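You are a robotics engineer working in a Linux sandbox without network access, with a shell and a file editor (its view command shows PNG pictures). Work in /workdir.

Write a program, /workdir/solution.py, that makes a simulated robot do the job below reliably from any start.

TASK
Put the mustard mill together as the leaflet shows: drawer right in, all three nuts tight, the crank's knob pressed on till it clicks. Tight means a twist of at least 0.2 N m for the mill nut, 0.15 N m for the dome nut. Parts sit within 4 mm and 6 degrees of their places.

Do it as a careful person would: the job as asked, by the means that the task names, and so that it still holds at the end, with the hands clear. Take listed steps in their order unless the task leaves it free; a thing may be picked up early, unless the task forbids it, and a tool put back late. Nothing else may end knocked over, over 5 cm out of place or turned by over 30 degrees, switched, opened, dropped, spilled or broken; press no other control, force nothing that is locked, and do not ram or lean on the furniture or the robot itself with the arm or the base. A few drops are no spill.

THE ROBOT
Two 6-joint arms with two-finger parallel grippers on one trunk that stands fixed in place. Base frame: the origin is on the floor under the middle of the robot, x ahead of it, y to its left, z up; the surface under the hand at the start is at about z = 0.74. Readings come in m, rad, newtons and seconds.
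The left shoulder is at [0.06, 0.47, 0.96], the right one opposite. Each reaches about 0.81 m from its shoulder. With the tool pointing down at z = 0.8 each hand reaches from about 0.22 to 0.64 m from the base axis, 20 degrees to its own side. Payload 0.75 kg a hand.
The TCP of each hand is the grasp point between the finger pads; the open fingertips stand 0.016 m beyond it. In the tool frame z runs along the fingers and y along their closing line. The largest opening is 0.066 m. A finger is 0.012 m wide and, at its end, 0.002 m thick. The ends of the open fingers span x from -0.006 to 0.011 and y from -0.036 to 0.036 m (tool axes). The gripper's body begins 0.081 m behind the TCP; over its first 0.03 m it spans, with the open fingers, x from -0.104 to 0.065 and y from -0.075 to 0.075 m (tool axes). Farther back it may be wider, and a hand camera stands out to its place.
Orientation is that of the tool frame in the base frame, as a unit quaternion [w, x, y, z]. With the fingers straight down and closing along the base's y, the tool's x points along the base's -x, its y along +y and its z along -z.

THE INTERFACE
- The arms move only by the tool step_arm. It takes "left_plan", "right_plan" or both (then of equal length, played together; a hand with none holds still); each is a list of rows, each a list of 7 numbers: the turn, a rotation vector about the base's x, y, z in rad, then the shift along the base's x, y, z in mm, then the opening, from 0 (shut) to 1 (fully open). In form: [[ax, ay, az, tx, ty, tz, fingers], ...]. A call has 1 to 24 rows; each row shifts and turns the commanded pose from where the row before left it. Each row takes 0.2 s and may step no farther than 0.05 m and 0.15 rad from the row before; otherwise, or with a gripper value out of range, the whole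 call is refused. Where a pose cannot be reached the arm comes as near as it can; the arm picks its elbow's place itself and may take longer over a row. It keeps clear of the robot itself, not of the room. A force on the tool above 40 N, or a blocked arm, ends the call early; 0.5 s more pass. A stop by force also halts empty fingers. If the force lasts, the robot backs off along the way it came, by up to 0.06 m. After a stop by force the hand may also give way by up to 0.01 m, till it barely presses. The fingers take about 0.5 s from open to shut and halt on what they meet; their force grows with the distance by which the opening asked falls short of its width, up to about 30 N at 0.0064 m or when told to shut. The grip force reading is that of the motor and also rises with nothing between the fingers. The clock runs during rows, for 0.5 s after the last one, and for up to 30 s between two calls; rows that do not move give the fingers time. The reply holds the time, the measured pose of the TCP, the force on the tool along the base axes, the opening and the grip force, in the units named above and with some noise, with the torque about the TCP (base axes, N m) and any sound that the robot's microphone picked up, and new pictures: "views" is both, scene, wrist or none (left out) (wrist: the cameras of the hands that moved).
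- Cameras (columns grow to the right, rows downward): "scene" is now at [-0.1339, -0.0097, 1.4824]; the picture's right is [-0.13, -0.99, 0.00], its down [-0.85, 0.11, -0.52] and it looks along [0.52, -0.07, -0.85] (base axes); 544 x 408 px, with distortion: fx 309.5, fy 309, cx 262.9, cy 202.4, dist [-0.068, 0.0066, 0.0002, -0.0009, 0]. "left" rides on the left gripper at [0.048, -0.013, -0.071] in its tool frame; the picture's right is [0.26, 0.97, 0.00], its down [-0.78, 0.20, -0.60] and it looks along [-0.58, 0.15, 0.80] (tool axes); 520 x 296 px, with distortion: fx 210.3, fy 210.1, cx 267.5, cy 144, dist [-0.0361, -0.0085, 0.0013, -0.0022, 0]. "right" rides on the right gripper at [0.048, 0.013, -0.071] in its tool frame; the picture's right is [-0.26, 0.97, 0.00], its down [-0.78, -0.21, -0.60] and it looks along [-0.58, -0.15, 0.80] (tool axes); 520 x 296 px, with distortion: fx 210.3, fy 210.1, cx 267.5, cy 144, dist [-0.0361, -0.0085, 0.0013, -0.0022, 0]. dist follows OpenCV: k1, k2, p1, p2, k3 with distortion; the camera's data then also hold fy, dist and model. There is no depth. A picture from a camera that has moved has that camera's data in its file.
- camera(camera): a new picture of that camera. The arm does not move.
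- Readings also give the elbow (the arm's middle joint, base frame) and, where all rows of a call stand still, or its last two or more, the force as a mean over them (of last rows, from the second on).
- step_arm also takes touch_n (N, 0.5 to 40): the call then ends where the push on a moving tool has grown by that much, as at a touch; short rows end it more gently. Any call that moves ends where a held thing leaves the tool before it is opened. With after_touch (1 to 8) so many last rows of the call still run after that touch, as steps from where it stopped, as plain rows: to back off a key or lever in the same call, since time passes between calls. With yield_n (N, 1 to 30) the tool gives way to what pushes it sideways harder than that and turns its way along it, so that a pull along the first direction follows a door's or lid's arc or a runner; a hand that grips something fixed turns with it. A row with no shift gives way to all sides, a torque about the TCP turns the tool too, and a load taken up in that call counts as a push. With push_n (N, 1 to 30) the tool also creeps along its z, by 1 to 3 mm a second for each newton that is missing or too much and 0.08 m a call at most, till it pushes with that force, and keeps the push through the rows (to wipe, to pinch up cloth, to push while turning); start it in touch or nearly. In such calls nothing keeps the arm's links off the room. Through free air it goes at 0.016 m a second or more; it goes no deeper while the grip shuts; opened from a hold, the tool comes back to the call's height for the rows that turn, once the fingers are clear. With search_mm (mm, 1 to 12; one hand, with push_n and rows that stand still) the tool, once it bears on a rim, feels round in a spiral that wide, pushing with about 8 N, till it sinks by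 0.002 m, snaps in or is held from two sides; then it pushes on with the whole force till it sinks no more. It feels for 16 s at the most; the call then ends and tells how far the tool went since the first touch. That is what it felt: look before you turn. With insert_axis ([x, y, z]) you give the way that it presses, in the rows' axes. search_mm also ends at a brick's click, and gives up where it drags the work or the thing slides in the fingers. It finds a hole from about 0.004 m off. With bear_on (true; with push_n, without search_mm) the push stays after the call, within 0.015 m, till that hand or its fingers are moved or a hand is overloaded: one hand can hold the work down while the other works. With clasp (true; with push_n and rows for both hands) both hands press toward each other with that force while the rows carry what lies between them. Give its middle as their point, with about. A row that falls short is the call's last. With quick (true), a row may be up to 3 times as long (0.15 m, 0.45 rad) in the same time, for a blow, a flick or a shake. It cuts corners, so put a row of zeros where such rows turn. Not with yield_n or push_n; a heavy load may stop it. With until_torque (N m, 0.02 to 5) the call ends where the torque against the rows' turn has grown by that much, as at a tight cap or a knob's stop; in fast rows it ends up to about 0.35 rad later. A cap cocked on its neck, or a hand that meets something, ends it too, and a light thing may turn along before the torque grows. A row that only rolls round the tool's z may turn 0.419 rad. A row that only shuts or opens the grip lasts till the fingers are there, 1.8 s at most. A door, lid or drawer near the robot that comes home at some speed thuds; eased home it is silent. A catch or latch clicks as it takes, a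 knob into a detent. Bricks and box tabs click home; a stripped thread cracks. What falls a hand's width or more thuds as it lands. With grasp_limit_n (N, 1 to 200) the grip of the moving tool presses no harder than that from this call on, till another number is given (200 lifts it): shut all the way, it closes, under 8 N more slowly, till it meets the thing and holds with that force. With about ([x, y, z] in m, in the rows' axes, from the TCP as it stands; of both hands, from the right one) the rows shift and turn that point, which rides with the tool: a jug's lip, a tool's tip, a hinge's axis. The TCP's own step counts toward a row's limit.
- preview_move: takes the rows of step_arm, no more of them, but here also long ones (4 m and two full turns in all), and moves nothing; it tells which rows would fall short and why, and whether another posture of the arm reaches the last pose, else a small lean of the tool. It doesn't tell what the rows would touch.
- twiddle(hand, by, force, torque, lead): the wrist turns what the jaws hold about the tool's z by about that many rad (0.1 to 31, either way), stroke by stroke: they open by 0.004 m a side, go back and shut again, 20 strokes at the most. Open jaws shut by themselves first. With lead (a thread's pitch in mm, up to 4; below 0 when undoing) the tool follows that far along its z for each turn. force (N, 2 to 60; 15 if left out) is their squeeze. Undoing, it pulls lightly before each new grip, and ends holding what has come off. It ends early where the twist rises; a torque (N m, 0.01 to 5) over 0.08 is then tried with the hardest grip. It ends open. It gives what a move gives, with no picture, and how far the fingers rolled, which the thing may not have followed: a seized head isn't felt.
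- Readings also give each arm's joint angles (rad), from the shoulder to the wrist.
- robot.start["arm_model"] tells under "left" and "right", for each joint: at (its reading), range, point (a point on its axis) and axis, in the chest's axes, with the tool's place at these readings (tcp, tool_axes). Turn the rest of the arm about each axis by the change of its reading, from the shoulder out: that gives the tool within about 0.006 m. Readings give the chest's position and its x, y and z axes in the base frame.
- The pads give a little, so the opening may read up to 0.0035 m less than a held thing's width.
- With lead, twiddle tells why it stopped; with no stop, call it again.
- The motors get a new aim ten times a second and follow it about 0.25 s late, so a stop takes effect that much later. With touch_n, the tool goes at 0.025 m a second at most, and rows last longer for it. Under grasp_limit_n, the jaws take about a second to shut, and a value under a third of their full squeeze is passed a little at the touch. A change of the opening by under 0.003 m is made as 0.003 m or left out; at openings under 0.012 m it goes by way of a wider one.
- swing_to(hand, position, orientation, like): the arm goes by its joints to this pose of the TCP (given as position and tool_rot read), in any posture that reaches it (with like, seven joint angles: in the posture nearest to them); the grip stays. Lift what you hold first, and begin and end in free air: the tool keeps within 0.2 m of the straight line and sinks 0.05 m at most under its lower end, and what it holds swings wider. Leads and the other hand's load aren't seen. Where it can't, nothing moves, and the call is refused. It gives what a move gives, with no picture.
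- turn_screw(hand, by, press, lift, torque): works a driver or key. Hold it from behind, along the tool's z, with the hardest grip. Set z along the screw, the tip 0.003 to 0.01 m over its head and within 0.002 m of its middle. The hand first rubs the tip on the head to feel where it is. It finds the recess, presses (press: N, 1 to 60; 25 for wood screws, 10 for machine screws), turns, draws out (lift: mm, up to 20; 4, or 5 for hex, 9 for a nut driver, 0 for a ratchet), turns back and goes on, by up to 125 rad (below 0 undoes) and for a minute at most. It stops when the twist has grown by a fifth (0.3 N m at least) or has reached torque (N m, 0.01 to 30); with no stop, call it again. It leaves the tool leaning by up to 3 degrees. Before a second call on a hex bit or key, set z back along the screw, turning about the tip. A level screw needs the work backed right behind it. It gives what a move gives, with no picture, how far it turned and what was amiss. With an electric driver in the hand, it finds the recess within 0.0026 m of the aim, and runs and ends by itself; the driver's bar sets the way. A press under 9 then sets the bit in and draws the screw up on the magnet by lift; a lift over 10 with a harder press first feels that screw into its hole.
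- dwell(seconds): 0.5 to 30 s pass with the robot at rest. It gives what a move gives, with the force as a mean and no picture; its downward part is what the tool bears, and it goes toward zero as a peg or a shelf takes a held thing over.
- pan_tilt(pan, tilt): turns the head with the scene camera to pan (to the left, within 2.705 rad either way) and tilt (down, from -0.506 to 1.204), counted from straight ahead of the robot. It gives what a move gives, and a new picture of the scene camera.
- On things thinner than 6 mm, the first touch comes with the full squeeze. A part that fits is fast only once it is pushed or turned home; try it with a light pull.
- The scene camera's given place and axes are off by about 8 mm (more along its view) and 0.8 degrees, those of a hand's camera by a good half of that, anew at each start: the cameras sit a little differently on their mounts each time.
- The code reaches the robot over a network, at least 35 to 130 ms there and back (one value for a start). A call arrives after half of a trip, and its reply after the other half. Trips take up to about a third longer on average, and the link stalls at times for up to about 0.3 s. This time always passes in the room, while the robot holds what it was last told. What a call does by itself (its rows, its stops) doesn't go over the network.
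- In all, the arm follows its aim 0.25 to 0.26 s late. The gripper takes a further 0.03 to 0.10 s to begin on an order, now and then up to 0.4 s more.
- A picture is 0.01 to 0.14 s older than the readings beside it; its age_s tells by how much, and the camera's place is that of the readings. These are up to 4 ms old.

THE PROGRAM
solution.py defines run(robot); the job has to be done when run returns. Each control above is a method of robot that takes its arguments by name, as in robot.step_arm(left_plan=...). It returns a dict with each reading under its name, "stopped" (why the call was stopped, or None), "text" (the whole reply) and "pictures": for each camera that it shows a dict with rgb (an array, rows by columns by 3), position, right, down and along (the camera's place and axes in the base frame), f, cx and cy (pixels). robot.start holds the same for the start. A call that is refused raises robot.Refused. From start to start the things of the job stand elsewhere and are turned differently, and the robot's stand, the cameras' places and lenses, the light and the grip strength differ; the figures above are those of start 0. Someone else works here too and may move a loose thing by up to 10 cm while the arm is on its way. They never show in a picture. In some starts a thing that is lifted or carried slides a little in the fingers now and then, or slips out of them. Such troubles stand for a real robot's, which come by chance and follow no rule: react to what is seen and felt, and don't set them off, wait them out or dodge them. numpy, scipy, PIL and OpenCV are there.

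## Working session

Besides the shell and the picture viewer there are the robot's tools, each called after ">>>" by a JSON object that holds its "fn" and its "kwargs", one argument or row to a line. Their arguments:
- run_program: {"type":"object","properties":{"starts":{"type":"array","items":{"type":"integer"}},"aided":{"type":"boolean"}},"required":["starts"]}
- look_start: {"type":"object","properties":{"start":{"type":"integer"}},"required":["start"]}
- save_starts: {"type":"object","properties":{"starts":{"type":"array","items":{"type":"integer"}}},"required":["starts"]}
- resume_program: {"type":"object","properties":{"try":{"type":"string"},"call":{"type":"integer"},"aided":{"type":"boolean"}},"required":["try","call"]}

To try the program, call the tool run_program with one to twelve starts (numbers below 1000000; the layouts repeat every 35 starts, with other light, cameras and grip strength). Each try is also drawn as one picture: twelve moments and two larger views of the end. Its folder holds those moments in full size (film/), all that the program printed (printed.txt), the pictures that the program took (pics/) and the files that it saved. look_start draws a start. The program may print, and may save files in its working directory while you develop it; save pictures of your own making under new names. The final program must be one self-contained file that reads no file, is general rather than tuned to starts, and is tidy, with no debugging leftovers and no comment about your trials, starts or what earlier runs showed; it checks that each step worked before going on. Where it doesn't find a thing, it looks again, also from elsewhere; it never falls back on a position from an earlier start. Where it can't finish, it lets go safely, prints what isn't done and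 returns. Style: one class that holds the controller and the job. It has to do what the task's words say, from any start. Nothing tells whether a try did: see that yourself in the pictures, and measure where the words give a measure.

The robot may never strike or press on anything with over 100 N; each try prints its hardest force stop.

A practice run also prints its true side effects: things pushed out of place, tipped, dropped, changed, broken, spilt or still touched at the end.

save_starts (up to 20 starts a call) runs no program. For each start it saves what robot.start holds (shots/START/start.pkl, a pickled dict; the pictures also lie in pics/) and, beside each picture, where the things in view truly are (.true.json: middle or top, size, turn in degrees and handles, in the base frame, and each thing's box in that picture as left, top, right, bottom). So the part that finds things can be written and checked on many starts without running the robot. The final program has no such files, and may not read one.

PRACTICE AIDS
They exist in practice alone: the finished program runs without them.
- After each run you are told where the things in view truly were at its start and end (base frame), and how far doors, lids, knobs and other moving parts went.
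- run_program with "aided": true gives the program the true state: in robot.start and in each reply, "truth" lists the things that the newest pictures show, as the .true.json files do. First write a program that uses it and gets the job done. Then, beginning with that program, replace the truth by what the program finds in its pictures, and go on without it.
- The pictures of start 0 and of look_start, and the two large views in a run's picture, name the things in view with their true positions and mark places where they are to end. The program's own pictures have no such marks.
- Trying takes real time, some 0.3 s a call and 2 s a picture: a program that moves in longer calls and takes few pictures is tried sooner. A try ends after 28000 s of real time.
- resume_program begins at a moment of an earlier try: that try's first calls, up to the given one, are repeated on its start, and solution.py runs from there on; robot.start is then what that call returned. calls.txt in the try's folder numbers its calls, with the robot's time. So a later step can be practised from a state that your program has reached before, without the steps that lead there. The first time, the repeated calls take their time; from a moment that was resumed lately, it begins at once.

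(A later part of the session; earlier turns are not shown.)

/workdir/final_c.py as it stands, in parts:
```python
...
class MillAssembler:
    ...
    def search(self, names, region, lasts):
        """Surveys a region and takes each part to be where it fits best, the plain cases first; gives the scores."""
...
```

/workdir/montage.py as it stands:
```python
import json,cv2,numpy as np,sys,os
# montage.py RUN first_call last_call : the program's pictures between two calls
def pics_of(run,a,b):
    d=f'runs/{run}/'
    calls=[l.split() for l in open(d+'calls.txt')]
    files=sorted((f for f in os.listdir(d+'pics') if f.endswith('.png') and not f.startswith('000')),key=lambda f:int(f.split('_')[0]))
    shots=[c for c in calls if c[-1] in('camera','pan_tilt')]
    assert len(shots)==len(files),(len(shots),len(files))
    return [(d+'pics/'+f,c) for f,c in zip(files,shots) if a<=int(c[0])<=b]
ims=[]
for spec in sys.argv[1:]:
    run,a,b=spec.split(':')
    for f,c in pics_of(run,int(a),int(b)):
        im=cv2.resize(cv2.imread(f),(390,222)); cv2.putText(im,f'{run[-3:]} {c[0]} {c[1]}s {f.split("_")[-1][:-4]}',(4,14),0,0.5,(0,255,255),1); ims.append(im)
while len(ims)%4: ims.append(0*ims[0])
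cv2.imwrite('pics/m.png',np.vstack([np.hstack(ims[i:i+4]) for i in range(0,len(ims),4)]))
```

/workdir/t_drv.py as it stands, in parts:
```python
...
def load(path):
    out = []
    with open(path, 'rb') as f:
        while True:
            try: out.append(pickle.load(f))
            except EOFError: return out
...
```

View /workdir/pics/m.png

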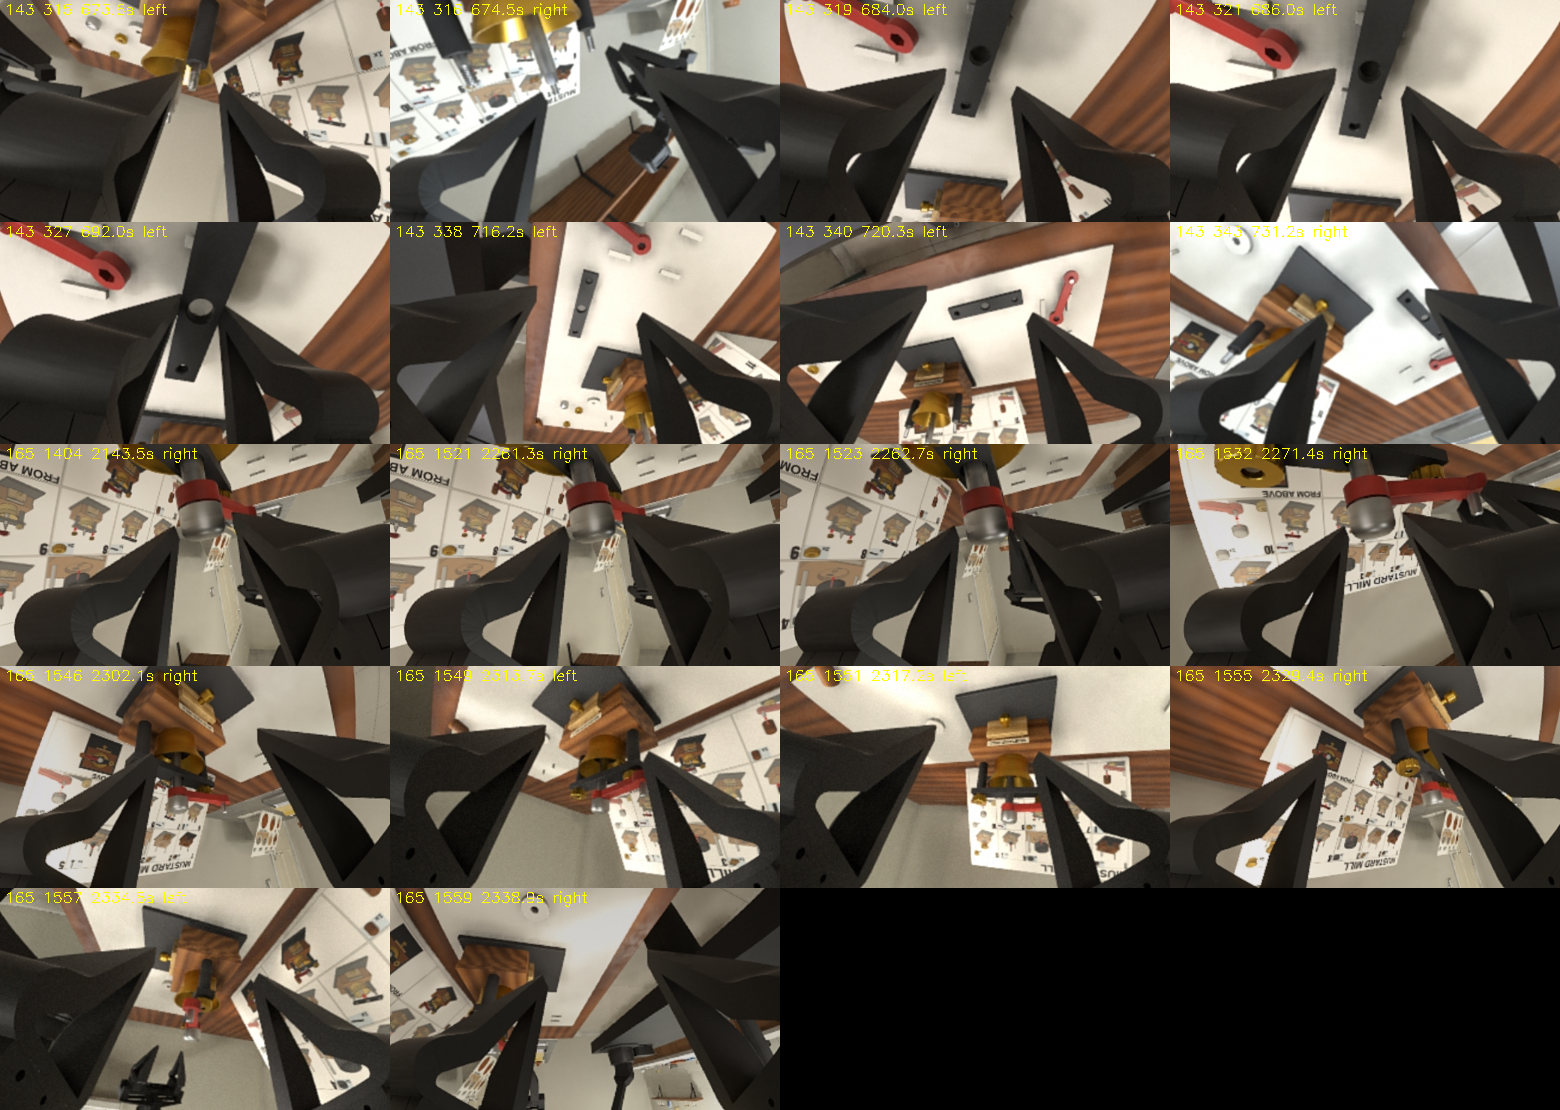

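```bash
cd /workdir && for r in 049_start71 041_start48; do n=$(grep -n "TROUBLE.*left the tool.*pass_gate" runs/$r/log.txt | head -1 | cut -d: -f1); p=$(head -$n runs/$r/log.txt | grep -n "PLAN" | tail -1 | cut -d: -f1); sed -n "${p},$((n+1))p" runs/$r/log.txt | cut -c1-170 | tail -32; echo; done; python3 - <<'E'
import glob,re
for f in sorted(glob.glob('/workdir/runs/0[45][0189]*/log.txt')):
    L=open(f).read().split('\n'); out=[]
    for i,l in enumerate(L):
        m=re.search(r'PASSED crank 8 calls (\d+)',l)
        if m: out.append(m[1])
    if out: print(f.split('/')[-2][4:],out,end='; ')
E
```

```text
[1015 1706s] PLAN crank left mill [  0.    0.  153.2] cost 10.0 pick az 29 lean 37 place az -40 lean 38
[1018 1718s] look l left 0.95/149 0.1mm 0.1d; crank 0.90/130 1.1mm 1.0d
[1020 1719s] look l left 0.97/149 0.1mm 0.0d; crank 0.77/157 0.4mm 1.3d
[1023 1723s] opening 0 calls 1 width 27.0 force 28.0
[1023 1723s] width 27.0
[1024 1725s]    at [-111.8  252.5   27.7] miss [ 0.5 -0.8 -1.3] tilt 1.6 yaw -149.8 F [ 4.5 -5.5 -9.2]
[1025 1725s] look l crank 0.86/158 3.6mm 6.3d
[1028 1737s] post True right az 75 lean 60 back 170
[1029 1737s] JUMP crank 0.44
[1029 1737s] look r right 0.89/109 0.1mm 0.1d; mill 0.58/108 0.9mm 0.1d; crank 0.75/86 6.7mm 7.1d
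[1030 1737s] look l crank 0.82/151 3.4mm 2.6d; mill 0.68/107 0.8mm 0.2d; board 0.96/13 0.7mm 0.4d
[1031 1737s] look l crank 0.83/152 0.2mm 0.3d; mill 0.67/105 0.2mm 0.1d; board 0.98/13 0.2mm 0.1d
[1032 1739s]    at [  1.2   0.2 161.1] miss [  1.2   0.2 -19.1] tilt 6.6 yaw 139.6 F [ 15.8 -15.3  -1.4]
[1033 1739s] JUMP crank 0.64
[1033 1739s] look r right 0.89/106 0.1mm 0.1d; mill 0.59/89 0.5mm 0.1d; crank 0.74/88 2.2mm 3.8d
[1034 1741s]    at [  0.   -0.5 193.9] miss [ 0.  -0.5 16.7] tilt 10.2 yaw 139.2 F [ 15.3 -16.4  -0.2]
[1035 1743s]    at [  0.4   0.1 174.6] miss [ 0.4  0.1 -0.1] tilt 9.1 yaw 139.9 F [-7.5  6.8  0.2]
[1036 1744s]    at [  1.4  -0.2 163.4] miss [ 1.4 -0.2 -2.8] tilt 8.7 yaw 139.9 F [ 11.6 -11.6   2.7]
[1036 1744s] PASSED crank 19 calls 6
[1037 1744s] look l crank 0.72/152 1.6mm 2.6d; mill 0.69/219 1.5mm 0.5d; board 0.96/13 0.3mm 0.2d
[1038 1746s]    at [  1.6  -0.5 186.8] miss [ 1.6 -0.5 18.1] tilt 9.5 yaw 140.2 F [-6.8  7.9 -4.1]
[1039 1746s] JUMP crank 0.69
[1039 1746s] look r right 0.90/109 0.1mm 0.1d; mill 0.58/107 0.4mm 0.1d; crank 0.80/89 2.4mm 4.0d
[1040 1748s]    at [  0.7   1.8 163.9] miss [ 0.7  1.8 -1.8] tilt 9.6 yaw 139.1 F [-12.9  14.8  -2.3]
[1041 1749s]    at [  2.    0.6 166.4] miss [2.  0.6 3.2] tilt 9.7 yaw 139.5 F [-11.8  13.6  -1.1]
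[1042 1751s]    at [  0.8  -0.9 160. ] miss [ 0.8 -0.9  5.3] tilt 9.7 yaw 139.1 F [0.5 0.6 4.1]
[1044 1759s] REPLY {'stopped': 'stopped in row 15 (left hand): the held thing left the tool; the commanded pose is now the measured one', 'stopped in row 15 (left hand)':
[1044 1759s] TROUBLE the left arm stopped in row 15 (left hand): the held thing left the tool; the commanded pose is now the measured one ['put_on:1906', 'move:2056', 'mo
[1056 1785s] look l left 0.86/152 0.1mm 0.1d; mill 0.61/511 1.4mm 0.4d; board 0.95/37 0.7mm 0.3d

[1054 1860s] PLAN crank left mill [  0.    0.  153.2] cost 2.6 pick az -68 lean 66 place az -50 lean 52
[1058 1872s] look l left 0.93/147 0.3mm 0.0d; mill 0.69/63 1.9mm 0.3d; crank 0.65/147 4.8mm 0.6d
[1060 1874s] look l left 0.94/147 0.3mm 0.0d; mill 0.64/126 1.7mm 0.4d; crank 0.56/173 2.3mm 0.3d
[1066 1880s] width 13.2
[1067 1882s]    at [  2.6   0.3 185.2] miss [ 0.7  0.5 -5. ] tilt 14.7 yaw 114.5 F [ 1.9 -0.4 -8.4]
[1068 1882s] look l crank 0.71/151 2.6mm 1.9d; mill! 0.73/11 0.1mm 0.0d
[1071 1892s] post True right az 90 lean 60 back 91
[1072 1892s] look r right 0.91/124 0.2mm 0.1d; mill 0.72/150 1.6mm 0.8d; crank 0.93/77 0.6mm 0.1d
[1073 1892s] look l crank 0.68/151 0.1mm 0.3d; mill 0.79/17 0.4mm 0.1d; board! 0.96/3 0.2mm 0.1d
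[1074 1894s]    at [  0.6   2.5 178.2] miss [ 0.6  2.5 -1. ] tilt 1.0 yaw 129.8 F [-0.5 -1.6  1.9]
[1075 1895s]    at [  3.8  -0.7 182.5] miss [ 3.8 -0.7  3.3] tilt 1.1 yaw 130.0 F [-6.1 12.5 -0.7]
[1076 1895s]    at [  0.9   1.8 176.6] miss [ 0.9  1.8 -2.6] tilt 0.9 yaw 129.9 F [ 10.2 -13.2  -6. ]
[1077 1896s]    at [  0.9  -1.2 183.7] miss [ 0.9 -1.2  4.5] tilt 0.6 yaw 129.8 F [ 1.5 -1.2 -7.6]
[1078 1896s] look l crank 0.69/150 0.1mm 0.2d; mill 0.71/48 1.1mm 0.2d; board! 0.96/6 0.3mm 0.1d
[1079 1898s]    at [  1.5   1.4 172.4] miss [1.5 1.4 2.2] tilt 1.1 yaw 130.0 F [ 1.4 -1.4  3.4]
[1080 1898s] look r right 0.94/103 0.1mm 0.1d; mill 0.72/144 0.4mm 0.3d; crank 0.72/92 0.4mm 0.3d
[1081 1899s]    at [  2.    1.4 167.4] miss [2.  1.4 0.2] tilt 1.0 yaw 129.9 F [ 0.3 -1.7  4.1]
[1082 1900s]    at [  1.6  -0.7 167. ] miss [ 1.6 -0.7  2.3] tilt 1.0 yaw 129.9 F [-6.8 12.1  0.1]
[1083 1902s]    at [  2.    0.3 161. ] miss [2.  0.3 4.8] tilt 1.5 yaw 129.7 F [ 0.6 -1.4  4.2]
[1085 1910s] REPLY {'stopped': 'stopped in row 16 (left hand): the held thing left the tool; the commanded pose is now the measured one', 'stopped in row 16 (left hand)':
[1085 1910s] TROUBLE the left arm stopped in row 16 (left hand): the held thing left the tool; the commanded pose is now the measured one ['put_on:1877', 'move:2026', 'mo
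[1097 1937s] look l left 0.86/153 0.1mm 0.1d; mill 0.59/576 1.8mm 1.0d; board 0.94/29 0.6mm 0.4d

start47 ['6']; start50 ['9']; start55 ['9']; start73 ['9']; start74 ['9']; start96 ['19']; start101 ['9']; start38 ['9']; start46 ['9']; start47 ['6']; start48 ['9']; start50 ['9']; start72 ['9']; start76 ['9']; start79 ['9']; start86 ['6']; start96 ['9']; start105 ['6']; start109 ['6']; start110 ['9']; start112 ['9']; start113 ['9']; start115 ['9']; start119 ['9']; start122 ['6']; start123 ['6']; start124 ['9']; start125 ['6']; start71 ['9']; 
```

```bash
cd /workdir && python3 - <<'E'
import json,cv2,numpy as np,sys
sys.argv=['m']; exec(open('montage.py').read().split('ims=[]')[0])
ims=[]
for f,c in pics_of('055_start143',898,913):
    j=json.load(open(f[:-4]+'.json')); print(c,f.split('/')[-1],j['position'],j['along'],j['down'])
    if c[0] in('898','907','911','913'):
        im=cv2.imread(f)[::-1,::-1]; im=im[110:296,130:390]; ims.append(cv2.resize(im,None,fx=2.8,fy=2.8,interpolation=cv2.INTER_CUBIC))
cv2.imwrite('pics/m.png',np.vstack([np.hstack(ims[:2]),np.hstack(ims[2:])]))
E
```

```text
['898', '1736.2', 's', 'camera'] 958_right.png [0.2778, -0.0964, 0.8056] [0.5267, 0.8481, -0.0559] [0.2443, -0.0881, 0.9657]
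['903', '1752.6', 's', 'camera'] 963_left.png [0.3302, 0.0267, 1.052] [0.9236, -0.3335, -0.1891] [0.2341, 0.0999, 0.9671]
['904', '1753.0', 's', 'camera'] 964_right.png [0.503, -0.1589, 0.9626] [0.1734, 0.9845, 0.0267] [0.2533, -0.0708, 0.9648]
['905', '1753.5', 's', 'camera'] 965_right.png [0.5031, -0.1589, 0.9626] [0.1735, 0.9845, 0.0268] [0.2532, -0.0709, 0.9648]
['907', '1755.4', 's', 'camera'] 967_left.png [0.3302, 0.0263, 1.0523] [0.9236, -0.334, -0.1881] [0.2335, 0.1009, 0.9672]
['911', '1759.2', 's', 'camera'] 971_right.png [0.5018, -0.1577, 0.9382] [0.1905, 0.9809, 0.0407] [0.2826, -0.0944, 0.9546]
['913', '1760.6', 's', 'camera'] 973_left.png [0.3303, 0.0255, 1.0527] [0.9237, -0.3344, -0.187] [0.2326, 0.1019, 0.9672]
```

View /workdir/pics/m.png

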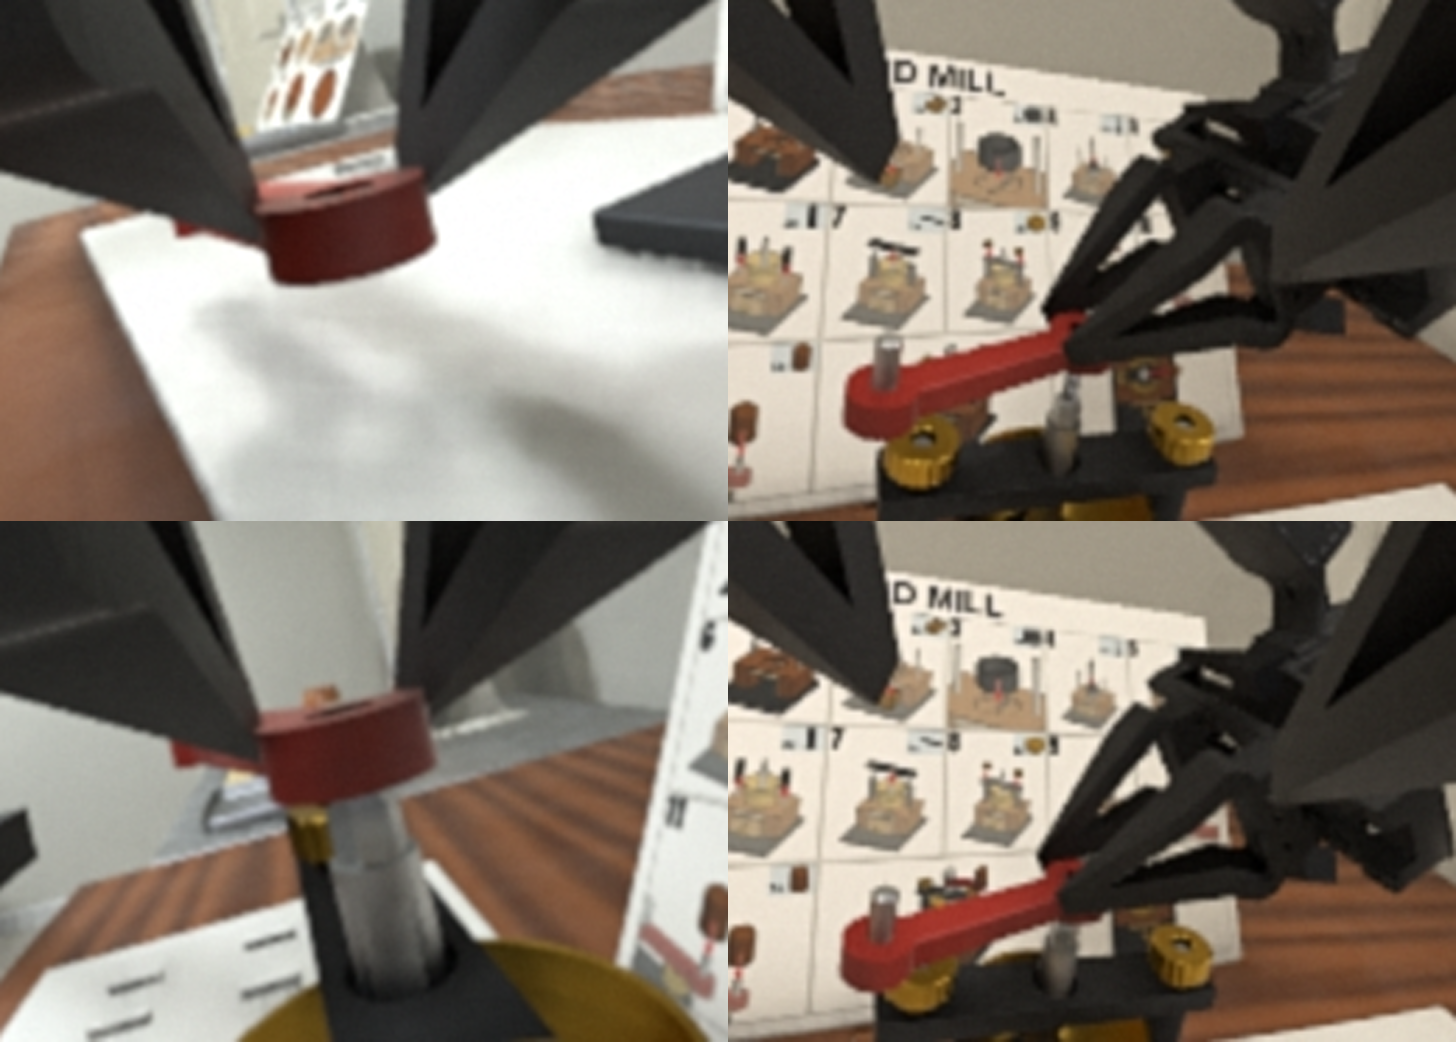

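```bash
cd /workdir && md5sum solution.py final_c.py && wc -l src/* && cat src/d_parts.py && cat src/d_search.py
```

```text
44f4dbcba76192b3b71661ba7e3dba5f  solution.py
44f4dbcba76192b3b71661ba7e3dba5f  final_c.py
   340 src/a_geom.py
   129 src/b_fit.py
    54 src/c0_hand.py
   115 src/d_arm.py
   169 src/d_parts.py
   165 src/d_search.py
   206 src/e_belief.py
   172 src/f_motion.py
   279 src/g_handle.py
   192 src/h_screw.py
   140 src/i_find.py
   124 src/j_job.py
  2085 total


# ---------------------------------------------------------------- the mill and its parts

# The mill's frame lies on the board under the mill's axis, with x away from the drawer's side and z up.
# A part's frame lies in the middle of its foot; the drawer's on its panel's back, with x into the mill.
BOARD, SEARCHED, TABLE_TOP = (-225, 85, -380, 380), (-260, 261, -420, 421), -8.0
SOLE, FRONT, RECESS, TOP, STUD_Y, STUD_TOP = 10.7, -50.3, 59.3, 66.7, 54.3, 146.5
CONE_Z, BRIDGE_Z, NUT_Z, CRANK_Z, DOME_Z = 51.2, 125.1, 135.0, 153.2, 163.2
SHAFT_TOP, CRANK_ARM, PIN_TOP, KNOB_TOP, LEAD_IN, PITCH = 174.2, 78.5, 26.3, 34.0, 4.0, 1.25


def mill_body():
    label = moved(outline(rectangle(52.5, 64.1, -35.3, 35.3), 0), pose((FRONT - 0.3, 0, 0), turn(Y, -90)))
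    parts = [box(-117.6, 61.8, -77.3, 77.3, 2.6, SOLE, IRON, spacing=4), box(-117.6, 61.8, -77.3, 77.3, 0, 3, IRON, 0),
             label, box(FRONT, 52.5, -69.8, 69.8, 50.1, TOP, WALNUT, spacing=3, bores=[(0, 0, 28.8)]),
             box(-35, 35, -35, 35, 50.1, RECESS, WALNUT, 0), circle(28.8, TOP), circle(28.8, RECESS, weight=0.5)]
    for side in (1, -1):
        wall = np.array([(-50, 67.5), (-50, 31.9), (-45, 29.7), (50.1, 29.7), (50.1, 67.5)]) * (1, side)
        stud = [(4, TOP, 0.5), (4, STUD_TOP - 1.1, 0), (2.9, STUD_TOP, 0.7), (0, STUD_TOP, 0)]
        parts += [prism(wall, SOLE, 50.1, WALNUT, 0.5, spacing=3), lathe(stud, STEEL, at=(0, side * STUD_Y))]
    return join(*parts)


def board():
    """The work board on the table, with the rests and pegs that the parts come on."""
    rests = [box(x0, x1, y - 4, y + 4, 0, 7, WHITE, 0.01, spacing=4)
             for x0, x1, y in ((-70, -30, 260), (-70, -30, 320), (-160, -122, 262), (-160, -122, 311))]
    pegs = [lathe([(r, 0, 0), (r, h, 0), (0, h, 0)], WHITE, at, 0.01)
            for r, h, at in ((21, 8, (-60, -150)), (4, 16, (30, -235)), (4, 16, (30, -295)))]
    return join(*rests, *pegs)


def drawer():
    w, length, h = 27.5, 85, 32
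    spans = ((0, length, -w, 3.5 - w, 0, h), (0, length, w - 3.5, w, 0, h), (0, 4.4, -w, w, 0, h),
             (length - 3.5, length, -w, w, 0, h), (0, length, -w, w, 0, 4))
    walls = [box(*span, BEECH, 0) for span in spans]
    rims = [outline(rectangle(0, length, -w, w), z) for z in (0, h)]
    rims.append(outline(rectangle(4.4, length - 3.5, 3.5 - w, w - 3.5), h))
    knob = lathe([(4.5, 0, 0.5), (4.5, 9, 0), (8.1, 10, 1), (8.1, 20.5, 0), (6.1, 22.5, 1), (0, 22.5, 0)], BRASS)
    return join(*walls, *rims, *(line((length, y, 0), (length, y, h)) for y in (-w, w)),
                box(-8.3, 0, -35, 35, 0, 35.6, BEECH), moved(knob, pose((-8.3, 0, 19), turn(Y, -90))))


def cone():
    burr = [(0, 0, 0), (3, 0, 0), (3, 6, 0), (17.5, 6, 1), (18, 6.7, 0), (9.7, 31, 1), (0, 31, 0)]
    shaft = [(7, 31, 1), (7, 102, 1), (5.5, 102, 0), (5.5, 110, 0), (4.1, 112, 0.5), (2.6, 112, 0), (2.6, 122, 0),
             (1.6, 123, 1), (0, 123, 0)]
    return join(lathe(burr, GREY), lathe(shaft, STEEL))


def bridge():
    holes = [(0, 0, 8.4), (0, STUD_Y, 5), (0, -STUD_Y, 5)]
    return join(box(-12.8, 12.8, -68.2, 68.2, 0, 9.9, IRON, bores=holes),
                *(circle(r, z, (x, y)) for x, y, r in holes for z in (0, 9.9)))


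def crank():
    end = (CRANK_ARM, 0)
    hole = outline([6.1 * level(a)[:2] for a in range(30, 360, 60)], 10, spacing=1.5)
    return join(lathe([(5.3, 0, 0), (13.1, 0, 1), (13.1, 10, 1), (5.3, 10, 0), (5.3, 0, 0)], RED), hole,
                lathe([(0, 0, 0), (10.8, 0, 1), (10.8, 10, 1), (0, 10, 0)], RED, end),
                lathe([(3.9, 10, 0.5), (3.9, PIN_TOP - 1, 0), (2.9, PIN_TOP, 1), (0, PIN_TOP, 0)], STEEL, end),
                box(11, CRANK_ARM - 7, -6.7, 6.7, 0, 10, RED, 0),
                *(line((13, y, z), (CRANK_ARM - 9, y, z)) for y in (-6.7, 6.7) for z in (0, 10)))


RING = lathe([(19.5, 0, 1), (26.4, 0, 1), (27.2, 1, 0), (27.2, 23.2, 1), (25.8, 25.5, 0.5), (23, 25.5, 1),
              (19.5, 4, 1), (19.5, 0, 0)], GREY)
HOPPER = lathe([(27.8, 0, 0), (30.5, 0, 1), (30.5, 23.5, 0), (41.5, 49, 0), (40.9, 50.3, 0), (39.3, 50.3, 0.5),
                (23, 19, 0.3), (23, 18, 0), (27.8, 18, 0), (27.8, 0, 0)], BRASS)
PILLAR = lathe([(4.4, 0, 1), (8.8, 0, 1), (8.8, 57.6, 1), (4.4, 57.6, 1), (4.4, 0, 0)], BLACK)
MILL_NUT = lathe([(4, 0, 0.5), (9, 0, 0.5), (9, 3.8, 0), (12.6, 3.8, 0), (13.2, 4.5, 0), (13.2, 13.3, 0), (12.6, 14, 1),
                  (4, 14, 1), (4, 0, 0)], BRASS)
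DOME_NUT = lathe([(4, 0, 0), (13, 0, 1), (13, 12.8, 0), (11.6, 16, 0), (9.1, 17.9, 0), (0, 19, 0)], STEEL)
KNOB = lathe([(0, 16, 0), (4, 16, 0), (5, 0, 1), (11.4, 0, 1), (12.6, 1.9, 0), (12.6, 29.3, 0), (11.4, 31.8, 0),
              (8.5, 33.7, 0), (0, 34, 0)], WALNUT)

# tool: the tool's pose in the part's frame; width: the part's between the pads; cost: how poor a hold it is;
# firm: whether the part can be pushed home in it
Hold = namedtuple('Hold', 'tool width cost firm')
# twins: the motions that take the part into itself; rests: how it may lie on a flat top, turned any way
Kind = namedtuple('Kind', 'kg shape skin middle holds twins rests')
SPINS = [pose(rotation=turn(Z, a)) for a in range(0, 360, 15)]
SAME = [np.eye(4)]


def holds(point, width, leans, azimuths=(0,), rolls=(0,), tilt=np.eye(3), cost=0.0, firm=True):
    return [Hold(pose(point, tilt @ aimed(azimuth, lean, roll)) @ pose(-PAD), width,
                 cost + roll / 600 + abs(lean - 25) / 200, firm)
            for lean in leans for azimuth in azimuths for roll in rolls]


def kind(kg, shape, twins, part_holds, tilts=(0,)):
    points = skin(shape)
    middle = (points.min(0) + points.max(0)) / 2
    rests = [pose(rotation=turn(Y, tilt)) @ pose(-middle) for tilt in tilts]
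    rests = [pose(-apply(rest, points)[:, 2].min() * Z) @ rest for rest in rests]
    return Kind(kg, shape, points, middle, part_holds, twins, rests)


UPRIGHT_LEANS, LYING_LEANS = (0, 15, 25, 35, 45), (50, 60, 70, 80, 90)
HUB = (0, 0, 11.3)
KINDS = {
    'drawer': kind(0.06, drawer(), SAME,
                   holds((-24.5, 0, 19), 16.2, (0, 20, 30, 40)) + holds((25, 0, 24), 55, (0,), (0, 180), cost=3)),
    'ring': kind(0.18, RING, SPINS, holds((0, 0, 20), 54.4, (0, 25, 35, 40, 45, 50))),
    'cone': kind(0.2, cone(), SPINS,
                 holds((0, 0, 70), 14, UPRIGHT_LEANS) + holds((0, 0, 88), 14, UPRIGHT_LEANS, cost=0.5)
                 + holds((0, 0, 62), 14, LYING_LEANS, rolls=(0, 180), cost=3), tilts=(0, 96.6)),
    'hopper': kind(0.12, HOPPER, SPINS, holds((-36.4, 0, 41), 3, (0, 15, 30), (90, -90), tilt=turn(Y, -25.5))),
    'pillar': kind(0.04, PILLAR, SPINS + [spin @ pose(Z * 57.6, turn(X, 180)) for spin in SPINS],
                   holds((0, 0, 50), 18, UPRIGHT_LEANS) + holds((-3.5, 0, 48), 18, LYING_LEANS, rolls=(0, 180), cost=1),
                   tilts=(0, 90, 45)),
    'bridge': kind(0.2, bridge(), [np.eye(4), pose(rotation=turn(Z, 180))],
                   holds((0, 0, 11), 26, (0, 20, 30, 40, 45, 50), (90,))
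                   + holds((0, -14, 11), 26, (40, 50), (90,), cost=3)),
    'mill nut': kind(0.04, MILL_NUT, SPINS, holds((0, 0, 12.5), 26, UPRIGHT_LEANS)),
    'crank': kind(0.1, crank(), SAME,
                  holds(HUB, 26.2, (0, 25, 38), (-18, 0, 18, 165, 180, 195))
                  + holds(HUB, 26.2, (45, 52), (-18, 162, 198), cost=1) + holds(HUB, 26.2, (45,), (153, 207), cost=1)
                  + holds((CRANK_ARM, 0, 22), 7.8, (0, 30), (90, -90), cost=10, firm=False)
                  + sum((holds((x, 0, 11.3), 13.4, (0, 25, 45), (0, 180), firm=False) for x in (26, 40, 54)), [])),
    'dome nut': kind(0.06, DOME_NUT, SPINS, holds((0, 0, 12.5), 26, UPRIGHT_LEANS)),
    'knob': kind(0.02, KNOB, SPINS,
                 holds((0, 0, 21), 25.4, UPRIGHT_LEANS) + holds((0, 0, 19), 25.4, LYING_LEANS, rolls=(0, 180)),
                 tilts=(0, 90)),
}

# A part goes to one of its seats against the way. From the distance clear on it is free of the mill; at the gates
# it can catch, and is then turned by up to the twist either way. The seats are on the thing named last.
Step = namedtuple('Step', 'seats way clear gates twist on', defaults=(Z, 0, (), 0, 'mill'))


def over_studs(z):
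    return [pose((0, side * STUD_Y, z)) for side in (1, -1)]


STEPS = {
    'drawer': Step([pose((FRONT, 0, SOLE + 1.5))], unit((-85, 0, 3.5)), 85, (85,)),
    'ring': Step([pose(RECESS * Z)], Z, TOP - RECESS, (TOP - RECESS,)),
    'cone': Step([pose(CONE_Z * Z)], Z, 34, (6,)),
    'hopper': Step([pose(TOP * Z)], Z, SHAFT_TOP - TOP, (17.5,)),
    'pillar': Step(over_studs(TOP + 0.4), Z, STUD_TOP - TOP, (STUD_TOP - TOP,)),
    'bridge': Step([pose(BRIDGE_Z * Z)], Z, SHAFT_TOP - BRIDGE_Z, (CRANK_Z - BRIDGE_Z, STUD_TOP - BRIDGE_Z), 1),
    'mill nut': Step(over_studs(STUD_TOP - LEAD_IN), Z, LEAD_IN, (LEAD_IN,)),
    'crank': Step([pose(CRANK_Z * Z, turn(Z, a)) for a in range(110, 151, 10)], Z, SHAFT_TOP - CRANK_Z, (19, 7.5), 32),
    'dome nut': Step([pose((SHAFT_TOP - LEAD_IN) * Z)], Z, LEAD_IN, (LEAD_IN,)),
    'knob': Step([pose((CRANK_ARM, 0, 10))], Z, PIN_TOP - 10, (PIN_TOP - 10,), on='crank'),
}
# The parts, the most striking first, and for each nut the height and the twist in N m at which it is tight.
PARTS = ('drawer', 'hopper', 'crank', 'bridge', 'ring', 'knob', 'mill nut 1', 'mill nut 2', 'cone', 'pillar 1',
         'pillar 2', 'dome nut')
THREADS = {'mill nut': (NUT_Z, 0.2), 'dome nut': (DOME_Z + 1, 0.22)}
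# The crank's azimuth in the leaflet, and while the left hand keeps it from turning with its nut.
CRANK_SHOWN, CRANK_HELD = 270, 116
# The robot's trunk and shoulders, in the base frame.
TRUNK = join(box(-400, 184, -700, 700, 0, 836, IRON, 0), line((184, -700, 836), (184, 700, 836), spacing=10),
             *(box(x - 64, x + 64, y - 64, y + 64, 836, 1060, IRON, spacing=16) for x, y, _ in SHOULDERS.values()))
CONE_STAND = pose((-60, -150, 2))
MILL, FIXTURES, UNDER_SOLE = mill_body(), board(), box(-112, 56, -72, 72, -50, SOLE - 5, IRON, 0)
BOARD_TOP = np.array([(*corner, 0.0) for corner in rectangle(*BOARD)])
# The leaflet's corners, on its stand.
SHEET = np.array([(-87, -210, TABLE_TOP), (-87, 210, TABLE_TOP), (47, 210, 257), (47, -210, 257)])
LEAFLET = join(block([*SHEET - 5 * X, *SHEET[:2] + 190 * X], STEEL),
               *(line(SHEET[i - 1], SHEET[i], spacing=8) for i in range(4)))
GROUND = join(box(*BOARD, -20, 0, WHITE, 0), box(-280, 400, -700, 700, -400, TABLE_TOP, TABLE, 0))
MILL_SKIN, FIXTURES_SKIN = skin(MILL), skin(FIXTURES)


# ---------------------------------------------------------------- searching pictures

# camera: its pose over the board; hands: their solids there at the time
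View = namedtuple('View', 'picture camera hands')
# At every second pixel of a view: its likeness to each colour, and the depth and colour of the things known.
Study = namedtuple('Study', 'view likeness depth colours')
Find = namedtuple('Find', 'score pose doubt')
# Lightness, warmth and greenness of a tone, and those of each colour as it looks from afar, with their spreads.
HUE_AXES = np.array([(1 / 3, 1 / 3, 1 / 3), (1, 0, -1), (-0.5, 1, -0.5)])
HUES = np.array([(5.42, 0.04, 0.01), (4.72, 0.42, -0.04), (4.78, 0.47, -0.015), (4.9, 0.43, 0.05), (4.58, 0.01, 0),
                 (4.42, 0.03, 0), (4.76, 0.01, 0), (4.83, 0.78, 0.2), (4.68, 0.58, -0.23), (5.08, 0.04, 0)])
HUE_SPREADS = ((0.22, 0.06, 0.03) + np.abs(HUES[:, 1:]) @ ((0.12, 0.14, 0), (0, 0, 0.18))
               - np.outer(np.arange(len(HUES)) == WHITE, 0.07 * X))
CELL, LAYERS = 4.0, np.array([4, 11, 18, 26, 35, 45, 56, 72, 92, 112])


def backdrop(view, solids):
    """The depth and the colour of the solids at every second pixel of a view."""
    rows, columns = view.picture.rgb[::2, ::2].shape[:2]
    rays = rays_of(view.picture.lens, 2 * lattice(range(columns), range(rows)))
    return [a.reshape(rows, columns) for a in cast(moved(solids, inverse(view.camera)), np.zeros(3), rays)]


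def white_sheet(picture, view, corners, places, yaws):
    """The pose at which a white quadrangle stands out most from all round it but the robot's trunk, and by how much."""
    rim = join(*(line(corners[i - 1], corners[i], spacing=25) for i in range(4)))
    inward = 9 * np.cross(unit(np.cross(corners[1] - corners[0], corners[2] - corners[1])), rim.tangents)
    blue = cv2.GaussianBlur(picture.tone[..., 2], (0, 0), 1.0)
    trunk = backdrop(View(picture, picture.given, NOTHING), moved(bare(TRUNK), pose(25 * X)))[0] < np.inf
    blue[cv2.resize(trunk.astype(np.uint8), blue.shape[::-1]) > 0] = np.nan

    def blue_at(points, yaw):
        return sample(blue, project(picture.lens, apply(view, places[:, None] + points @ turn(Z, yaw).T)))

    contrasts = np.array([np.nan_to_num(blue_at(rim.points + inward, yaw) - blue_at(rim.points - inward, yaw)).mean(1)
                          for yaw in yaws])
    i, j = np.unravel_index(contrasts.argmax(), contrasts.shape)
    return pose(places[j], turn(Z, yaws[i])), contrasts.max()


def study_of(view, furniture):
    """The colours are taken as under an even white light, going by the board or else by the table."""
    depth, colours = backdrop(view, join(furniture, view.hands))
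    rgb = cv2.GaussianBlur(view.picture.rgb, (0, 0), 0.9)[::2, ::2]
    ground = WHITE if (colours == WHITE).sum() > 300 else TABLE
    if (colours == ground).any():
        rgb = rgb * COLOURS[ground] / np.maximum(np.percentile(rgb[colours == ground], 60, axis=0), 5)
    light = ndimage.grey_closing(np.where(colours == WHITE, rgb[..., 2] / COLOURS[WHITE, 2], 0), 41)
    light = ndimage.gaussian_filter(np.where(light > 0.5, np.clip(light, 0.7, 1.6), 1), 3)
    hues = np.log(rgb / light[..., None] + 40) @ HUE_AXES.T
    likeness = np.exp(-0.5 * (((hues[:, :, None] - HUES) / HUE_SPREADS) ** 2).sum(-1))
    return Study(view, likeness, np.minimum(depth, 9999).astype(np.float32), colours)


def take_in(study, solids):
    """Adds to the things known in a study."""
    depth, colours = backdrop(study.view, solids)
    nearer = depth < study.depth
    study.depth[nearer], study.colours[nearer] = depth[nearer], colours[nearer]


def votes(study, points, colours):
    """How well a study shows the points, and that times how much more they look like these colours than the known."""
    points = apply(inverse(study.view.camera), points)
    pixels = project(study.view.picture.lens, points)
    shown = in_frame(study.view.picture, pixels) & (points[..., 2] > 30)
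    column, row = np.moveaxis((pixels * shown[..., None] / 2).round().astype(int), -1, 0)
    shown &= cv2.erode(study.depth, np.ones((3, 3)))[row, column] > points[..., 2] - 12
    like, known = study.likeness[row, column, colours], study.colours[row, column]
    usual = study.likeness[row, column, np.where((0 <= known) & (known < STEEL), known, colours)]
    weight = shown * (250 / np.maximum(np.linalg.norm(points, axis=-1), 200)) ** 3
    return np.array([weight, weight * ((like - usual) / (like + usual + 0.15) - 0.3 * (like < 0.03))])


def ground_under(places):
    x, y = places[..., :1], places[..., 1:2]
    on_board = (BOARD[0] < x) & (x < BOARD[1]) & (BOARD[2] < y) & (y < BOARD[3])
    return places * (1, 1, 0) + Z * np.where(on_board, 0, TABLE_TOP)


@functools.cache
def core(sort):
    """Some points just under a part's surface, with their colours."""
    kind_, points, colours = KINDS[sort], [], []
    targets = lattice(*(np.linspace(a, b, int((b - a) / 5) + 3)[1:-1]
                        for a, b in zip(kind_.skin.min(0), kind_.skin.max(0))))
    for way in (X, -X, Y, -Y, Z, Z):
        rays = unit(targets - 2000 * way)
        depth, colour = cast(kind_.shape, 2000 * way, rays)
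        points += list(2000 * way + rays[colour >= 0] * (depth[colour >= 0, None] + 2))
        colours += list(colour[colour >= 0])
    pick = np.random.default_rng(0).permutation(len(points))[:70]
    return np.array(points)[pick], np.array(colours)[pick]


def mismatch(kind_, a, b):
    """By what distance and angle a part's pose differs from the nearest twin of another."""
    middle, axis = pose(kind_.middle), Z if len(kind_.twins) >= len(SPINS) else X
    return np.array([apart(a @ middle, b @ middle)[0],
                     min(angle_between(a[:3, :3] @ axis, (b @ twin)[:3, :3] @ axis)
                         for twin in (kind_.twins[0], kind_.twins[-1]))])


def proposals(sort, studies, region):
    """The poses in a region (x0, x1, y0, y1) at which the studies show most of a part's colours, the best first."""
    kind_, (points, colours), options = KINDS[sort], core(sort), []
    xs, ys = np.arange(*region[:2], CELL), np.arange(*region[2:], CELL)
    places = ground_under(lattice(xs, ys, [0])).reshape(len(ys), len(xs), 3)

    @functools.cache
    def agreement(colour, layer):
        weight, total = sum(votes(study, places + LAYERS[layer] * Z, colour) for study in studies)
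        return np.pad(total / (weight + 0.4), 25, constant_values=-0.3)

    for rest, lift in itertools.product(kind_.rests, (0, 7)):
        for yaw in range(0, 360, 360 if len(kind_.twins) >= len(SPINS) and rest[2, 2] > 0.99 else 15):
            lie = pose(lift * Z, turn(Z, yaw)) @ rest
            at = apply(lie, points)
            cells = zip(colours, np.abs(at[:, 2:] - LAYERS).argmin(1), (at[:, :2] / CELL).round().astype(int) + 25)
            score = np.mean([agreement(colour, layer)[j:j + len(ys), i:i + len(xs)]
                             for colour, layer, (i, j) in cells], 0)
            peaks = np.argwhere((score == ndimage.maximum_filter(score, 7)) & (score > 0.03))
            options += [(score[j, i] - lift / 200, pose(places[j, i]) @ lie) for j, i in peaks]
    chosen = []
    for _, m in sorted(options, key=lambda option: -option[0]):
        others = np.reshape([mismatch(kind_, m, other) for other in chosen], (-1, 2))
        if (others > (14, 35)).any(1).all() and (others[:, 0] < 25).sum() < 4:
            chosen.append(m)
            yield m


def refined(sort, m, sway, studies, furniture):
    """Draws a part's pose onto its edges in the best views of it, tilting it by about the sway, and scores it."""
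    kind_, (points, colours), matches = KINDS[sort], core(sort), {}
    doubt = doubt_of(pose(kind_.middle, m[:3, :3].T), (sway, sway, 7), (3, 3, 0.5 + sway / 3))
    clear = np.array([votes(study, apply(m, points), colours)[0].mean() for study in studies])
    best = [i for i in np.argsort(-clear)[:4] if clear[i] > 0.15 * clear.max()]
    for i in best + best[:2]:
        view = studies[i].view
        expected = inverse(view.camera) @ m
        slopes = adjoint(expected)
        spread = slopes @ doubt @ slopes.T + doubt_of(expected @ pose(kind_.middle), 0.7, 1.3)
        found = fit(view.picture, kind_.shape, expected, spread,
                    [moved(join(furniture, view.hands), inverse(view.camera))], 2)
        matches[i] = found.match
        if found.match > 0.4:
            gain = np.linalg.solve(spread, slopes @ doubt).T
            m = m @ pose_of(gain @ motion_of(found.view @ inverse(expected)))
            doubt = doubt - gain @ (spread - found.doubt) @ gain.T
    weight, total = sum(votes(study, apply(m, points), colours) for study in studies).mean(1)
    match = sum(clear[i] * match for i, match in matches.items()) / (clear[best].sum() + 0.03)
    return Find(match + 0.5 * total / (weight + 0.2), m, doubt)


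def hole_shown(m, views):
    """How much the views speak for, or against, a dark hole in the foot of a knob at this pose."""
    total = 0.0
    for view in views:
        seen, picture = inverse(view.camera) @ m, view.picture
        middle, rim = (sample(picture.tone[..., 0], project(picture.lens, apply(seen, circle(r, 0).points)))
                       for r in (2, 8.5))
        total += max(unit(seen[:3, 3]) @ seen[:3, 2] - 0.25, 0) * (np.median(rim) - np.percentile(middle, 30) - 0.3)
    return total
```

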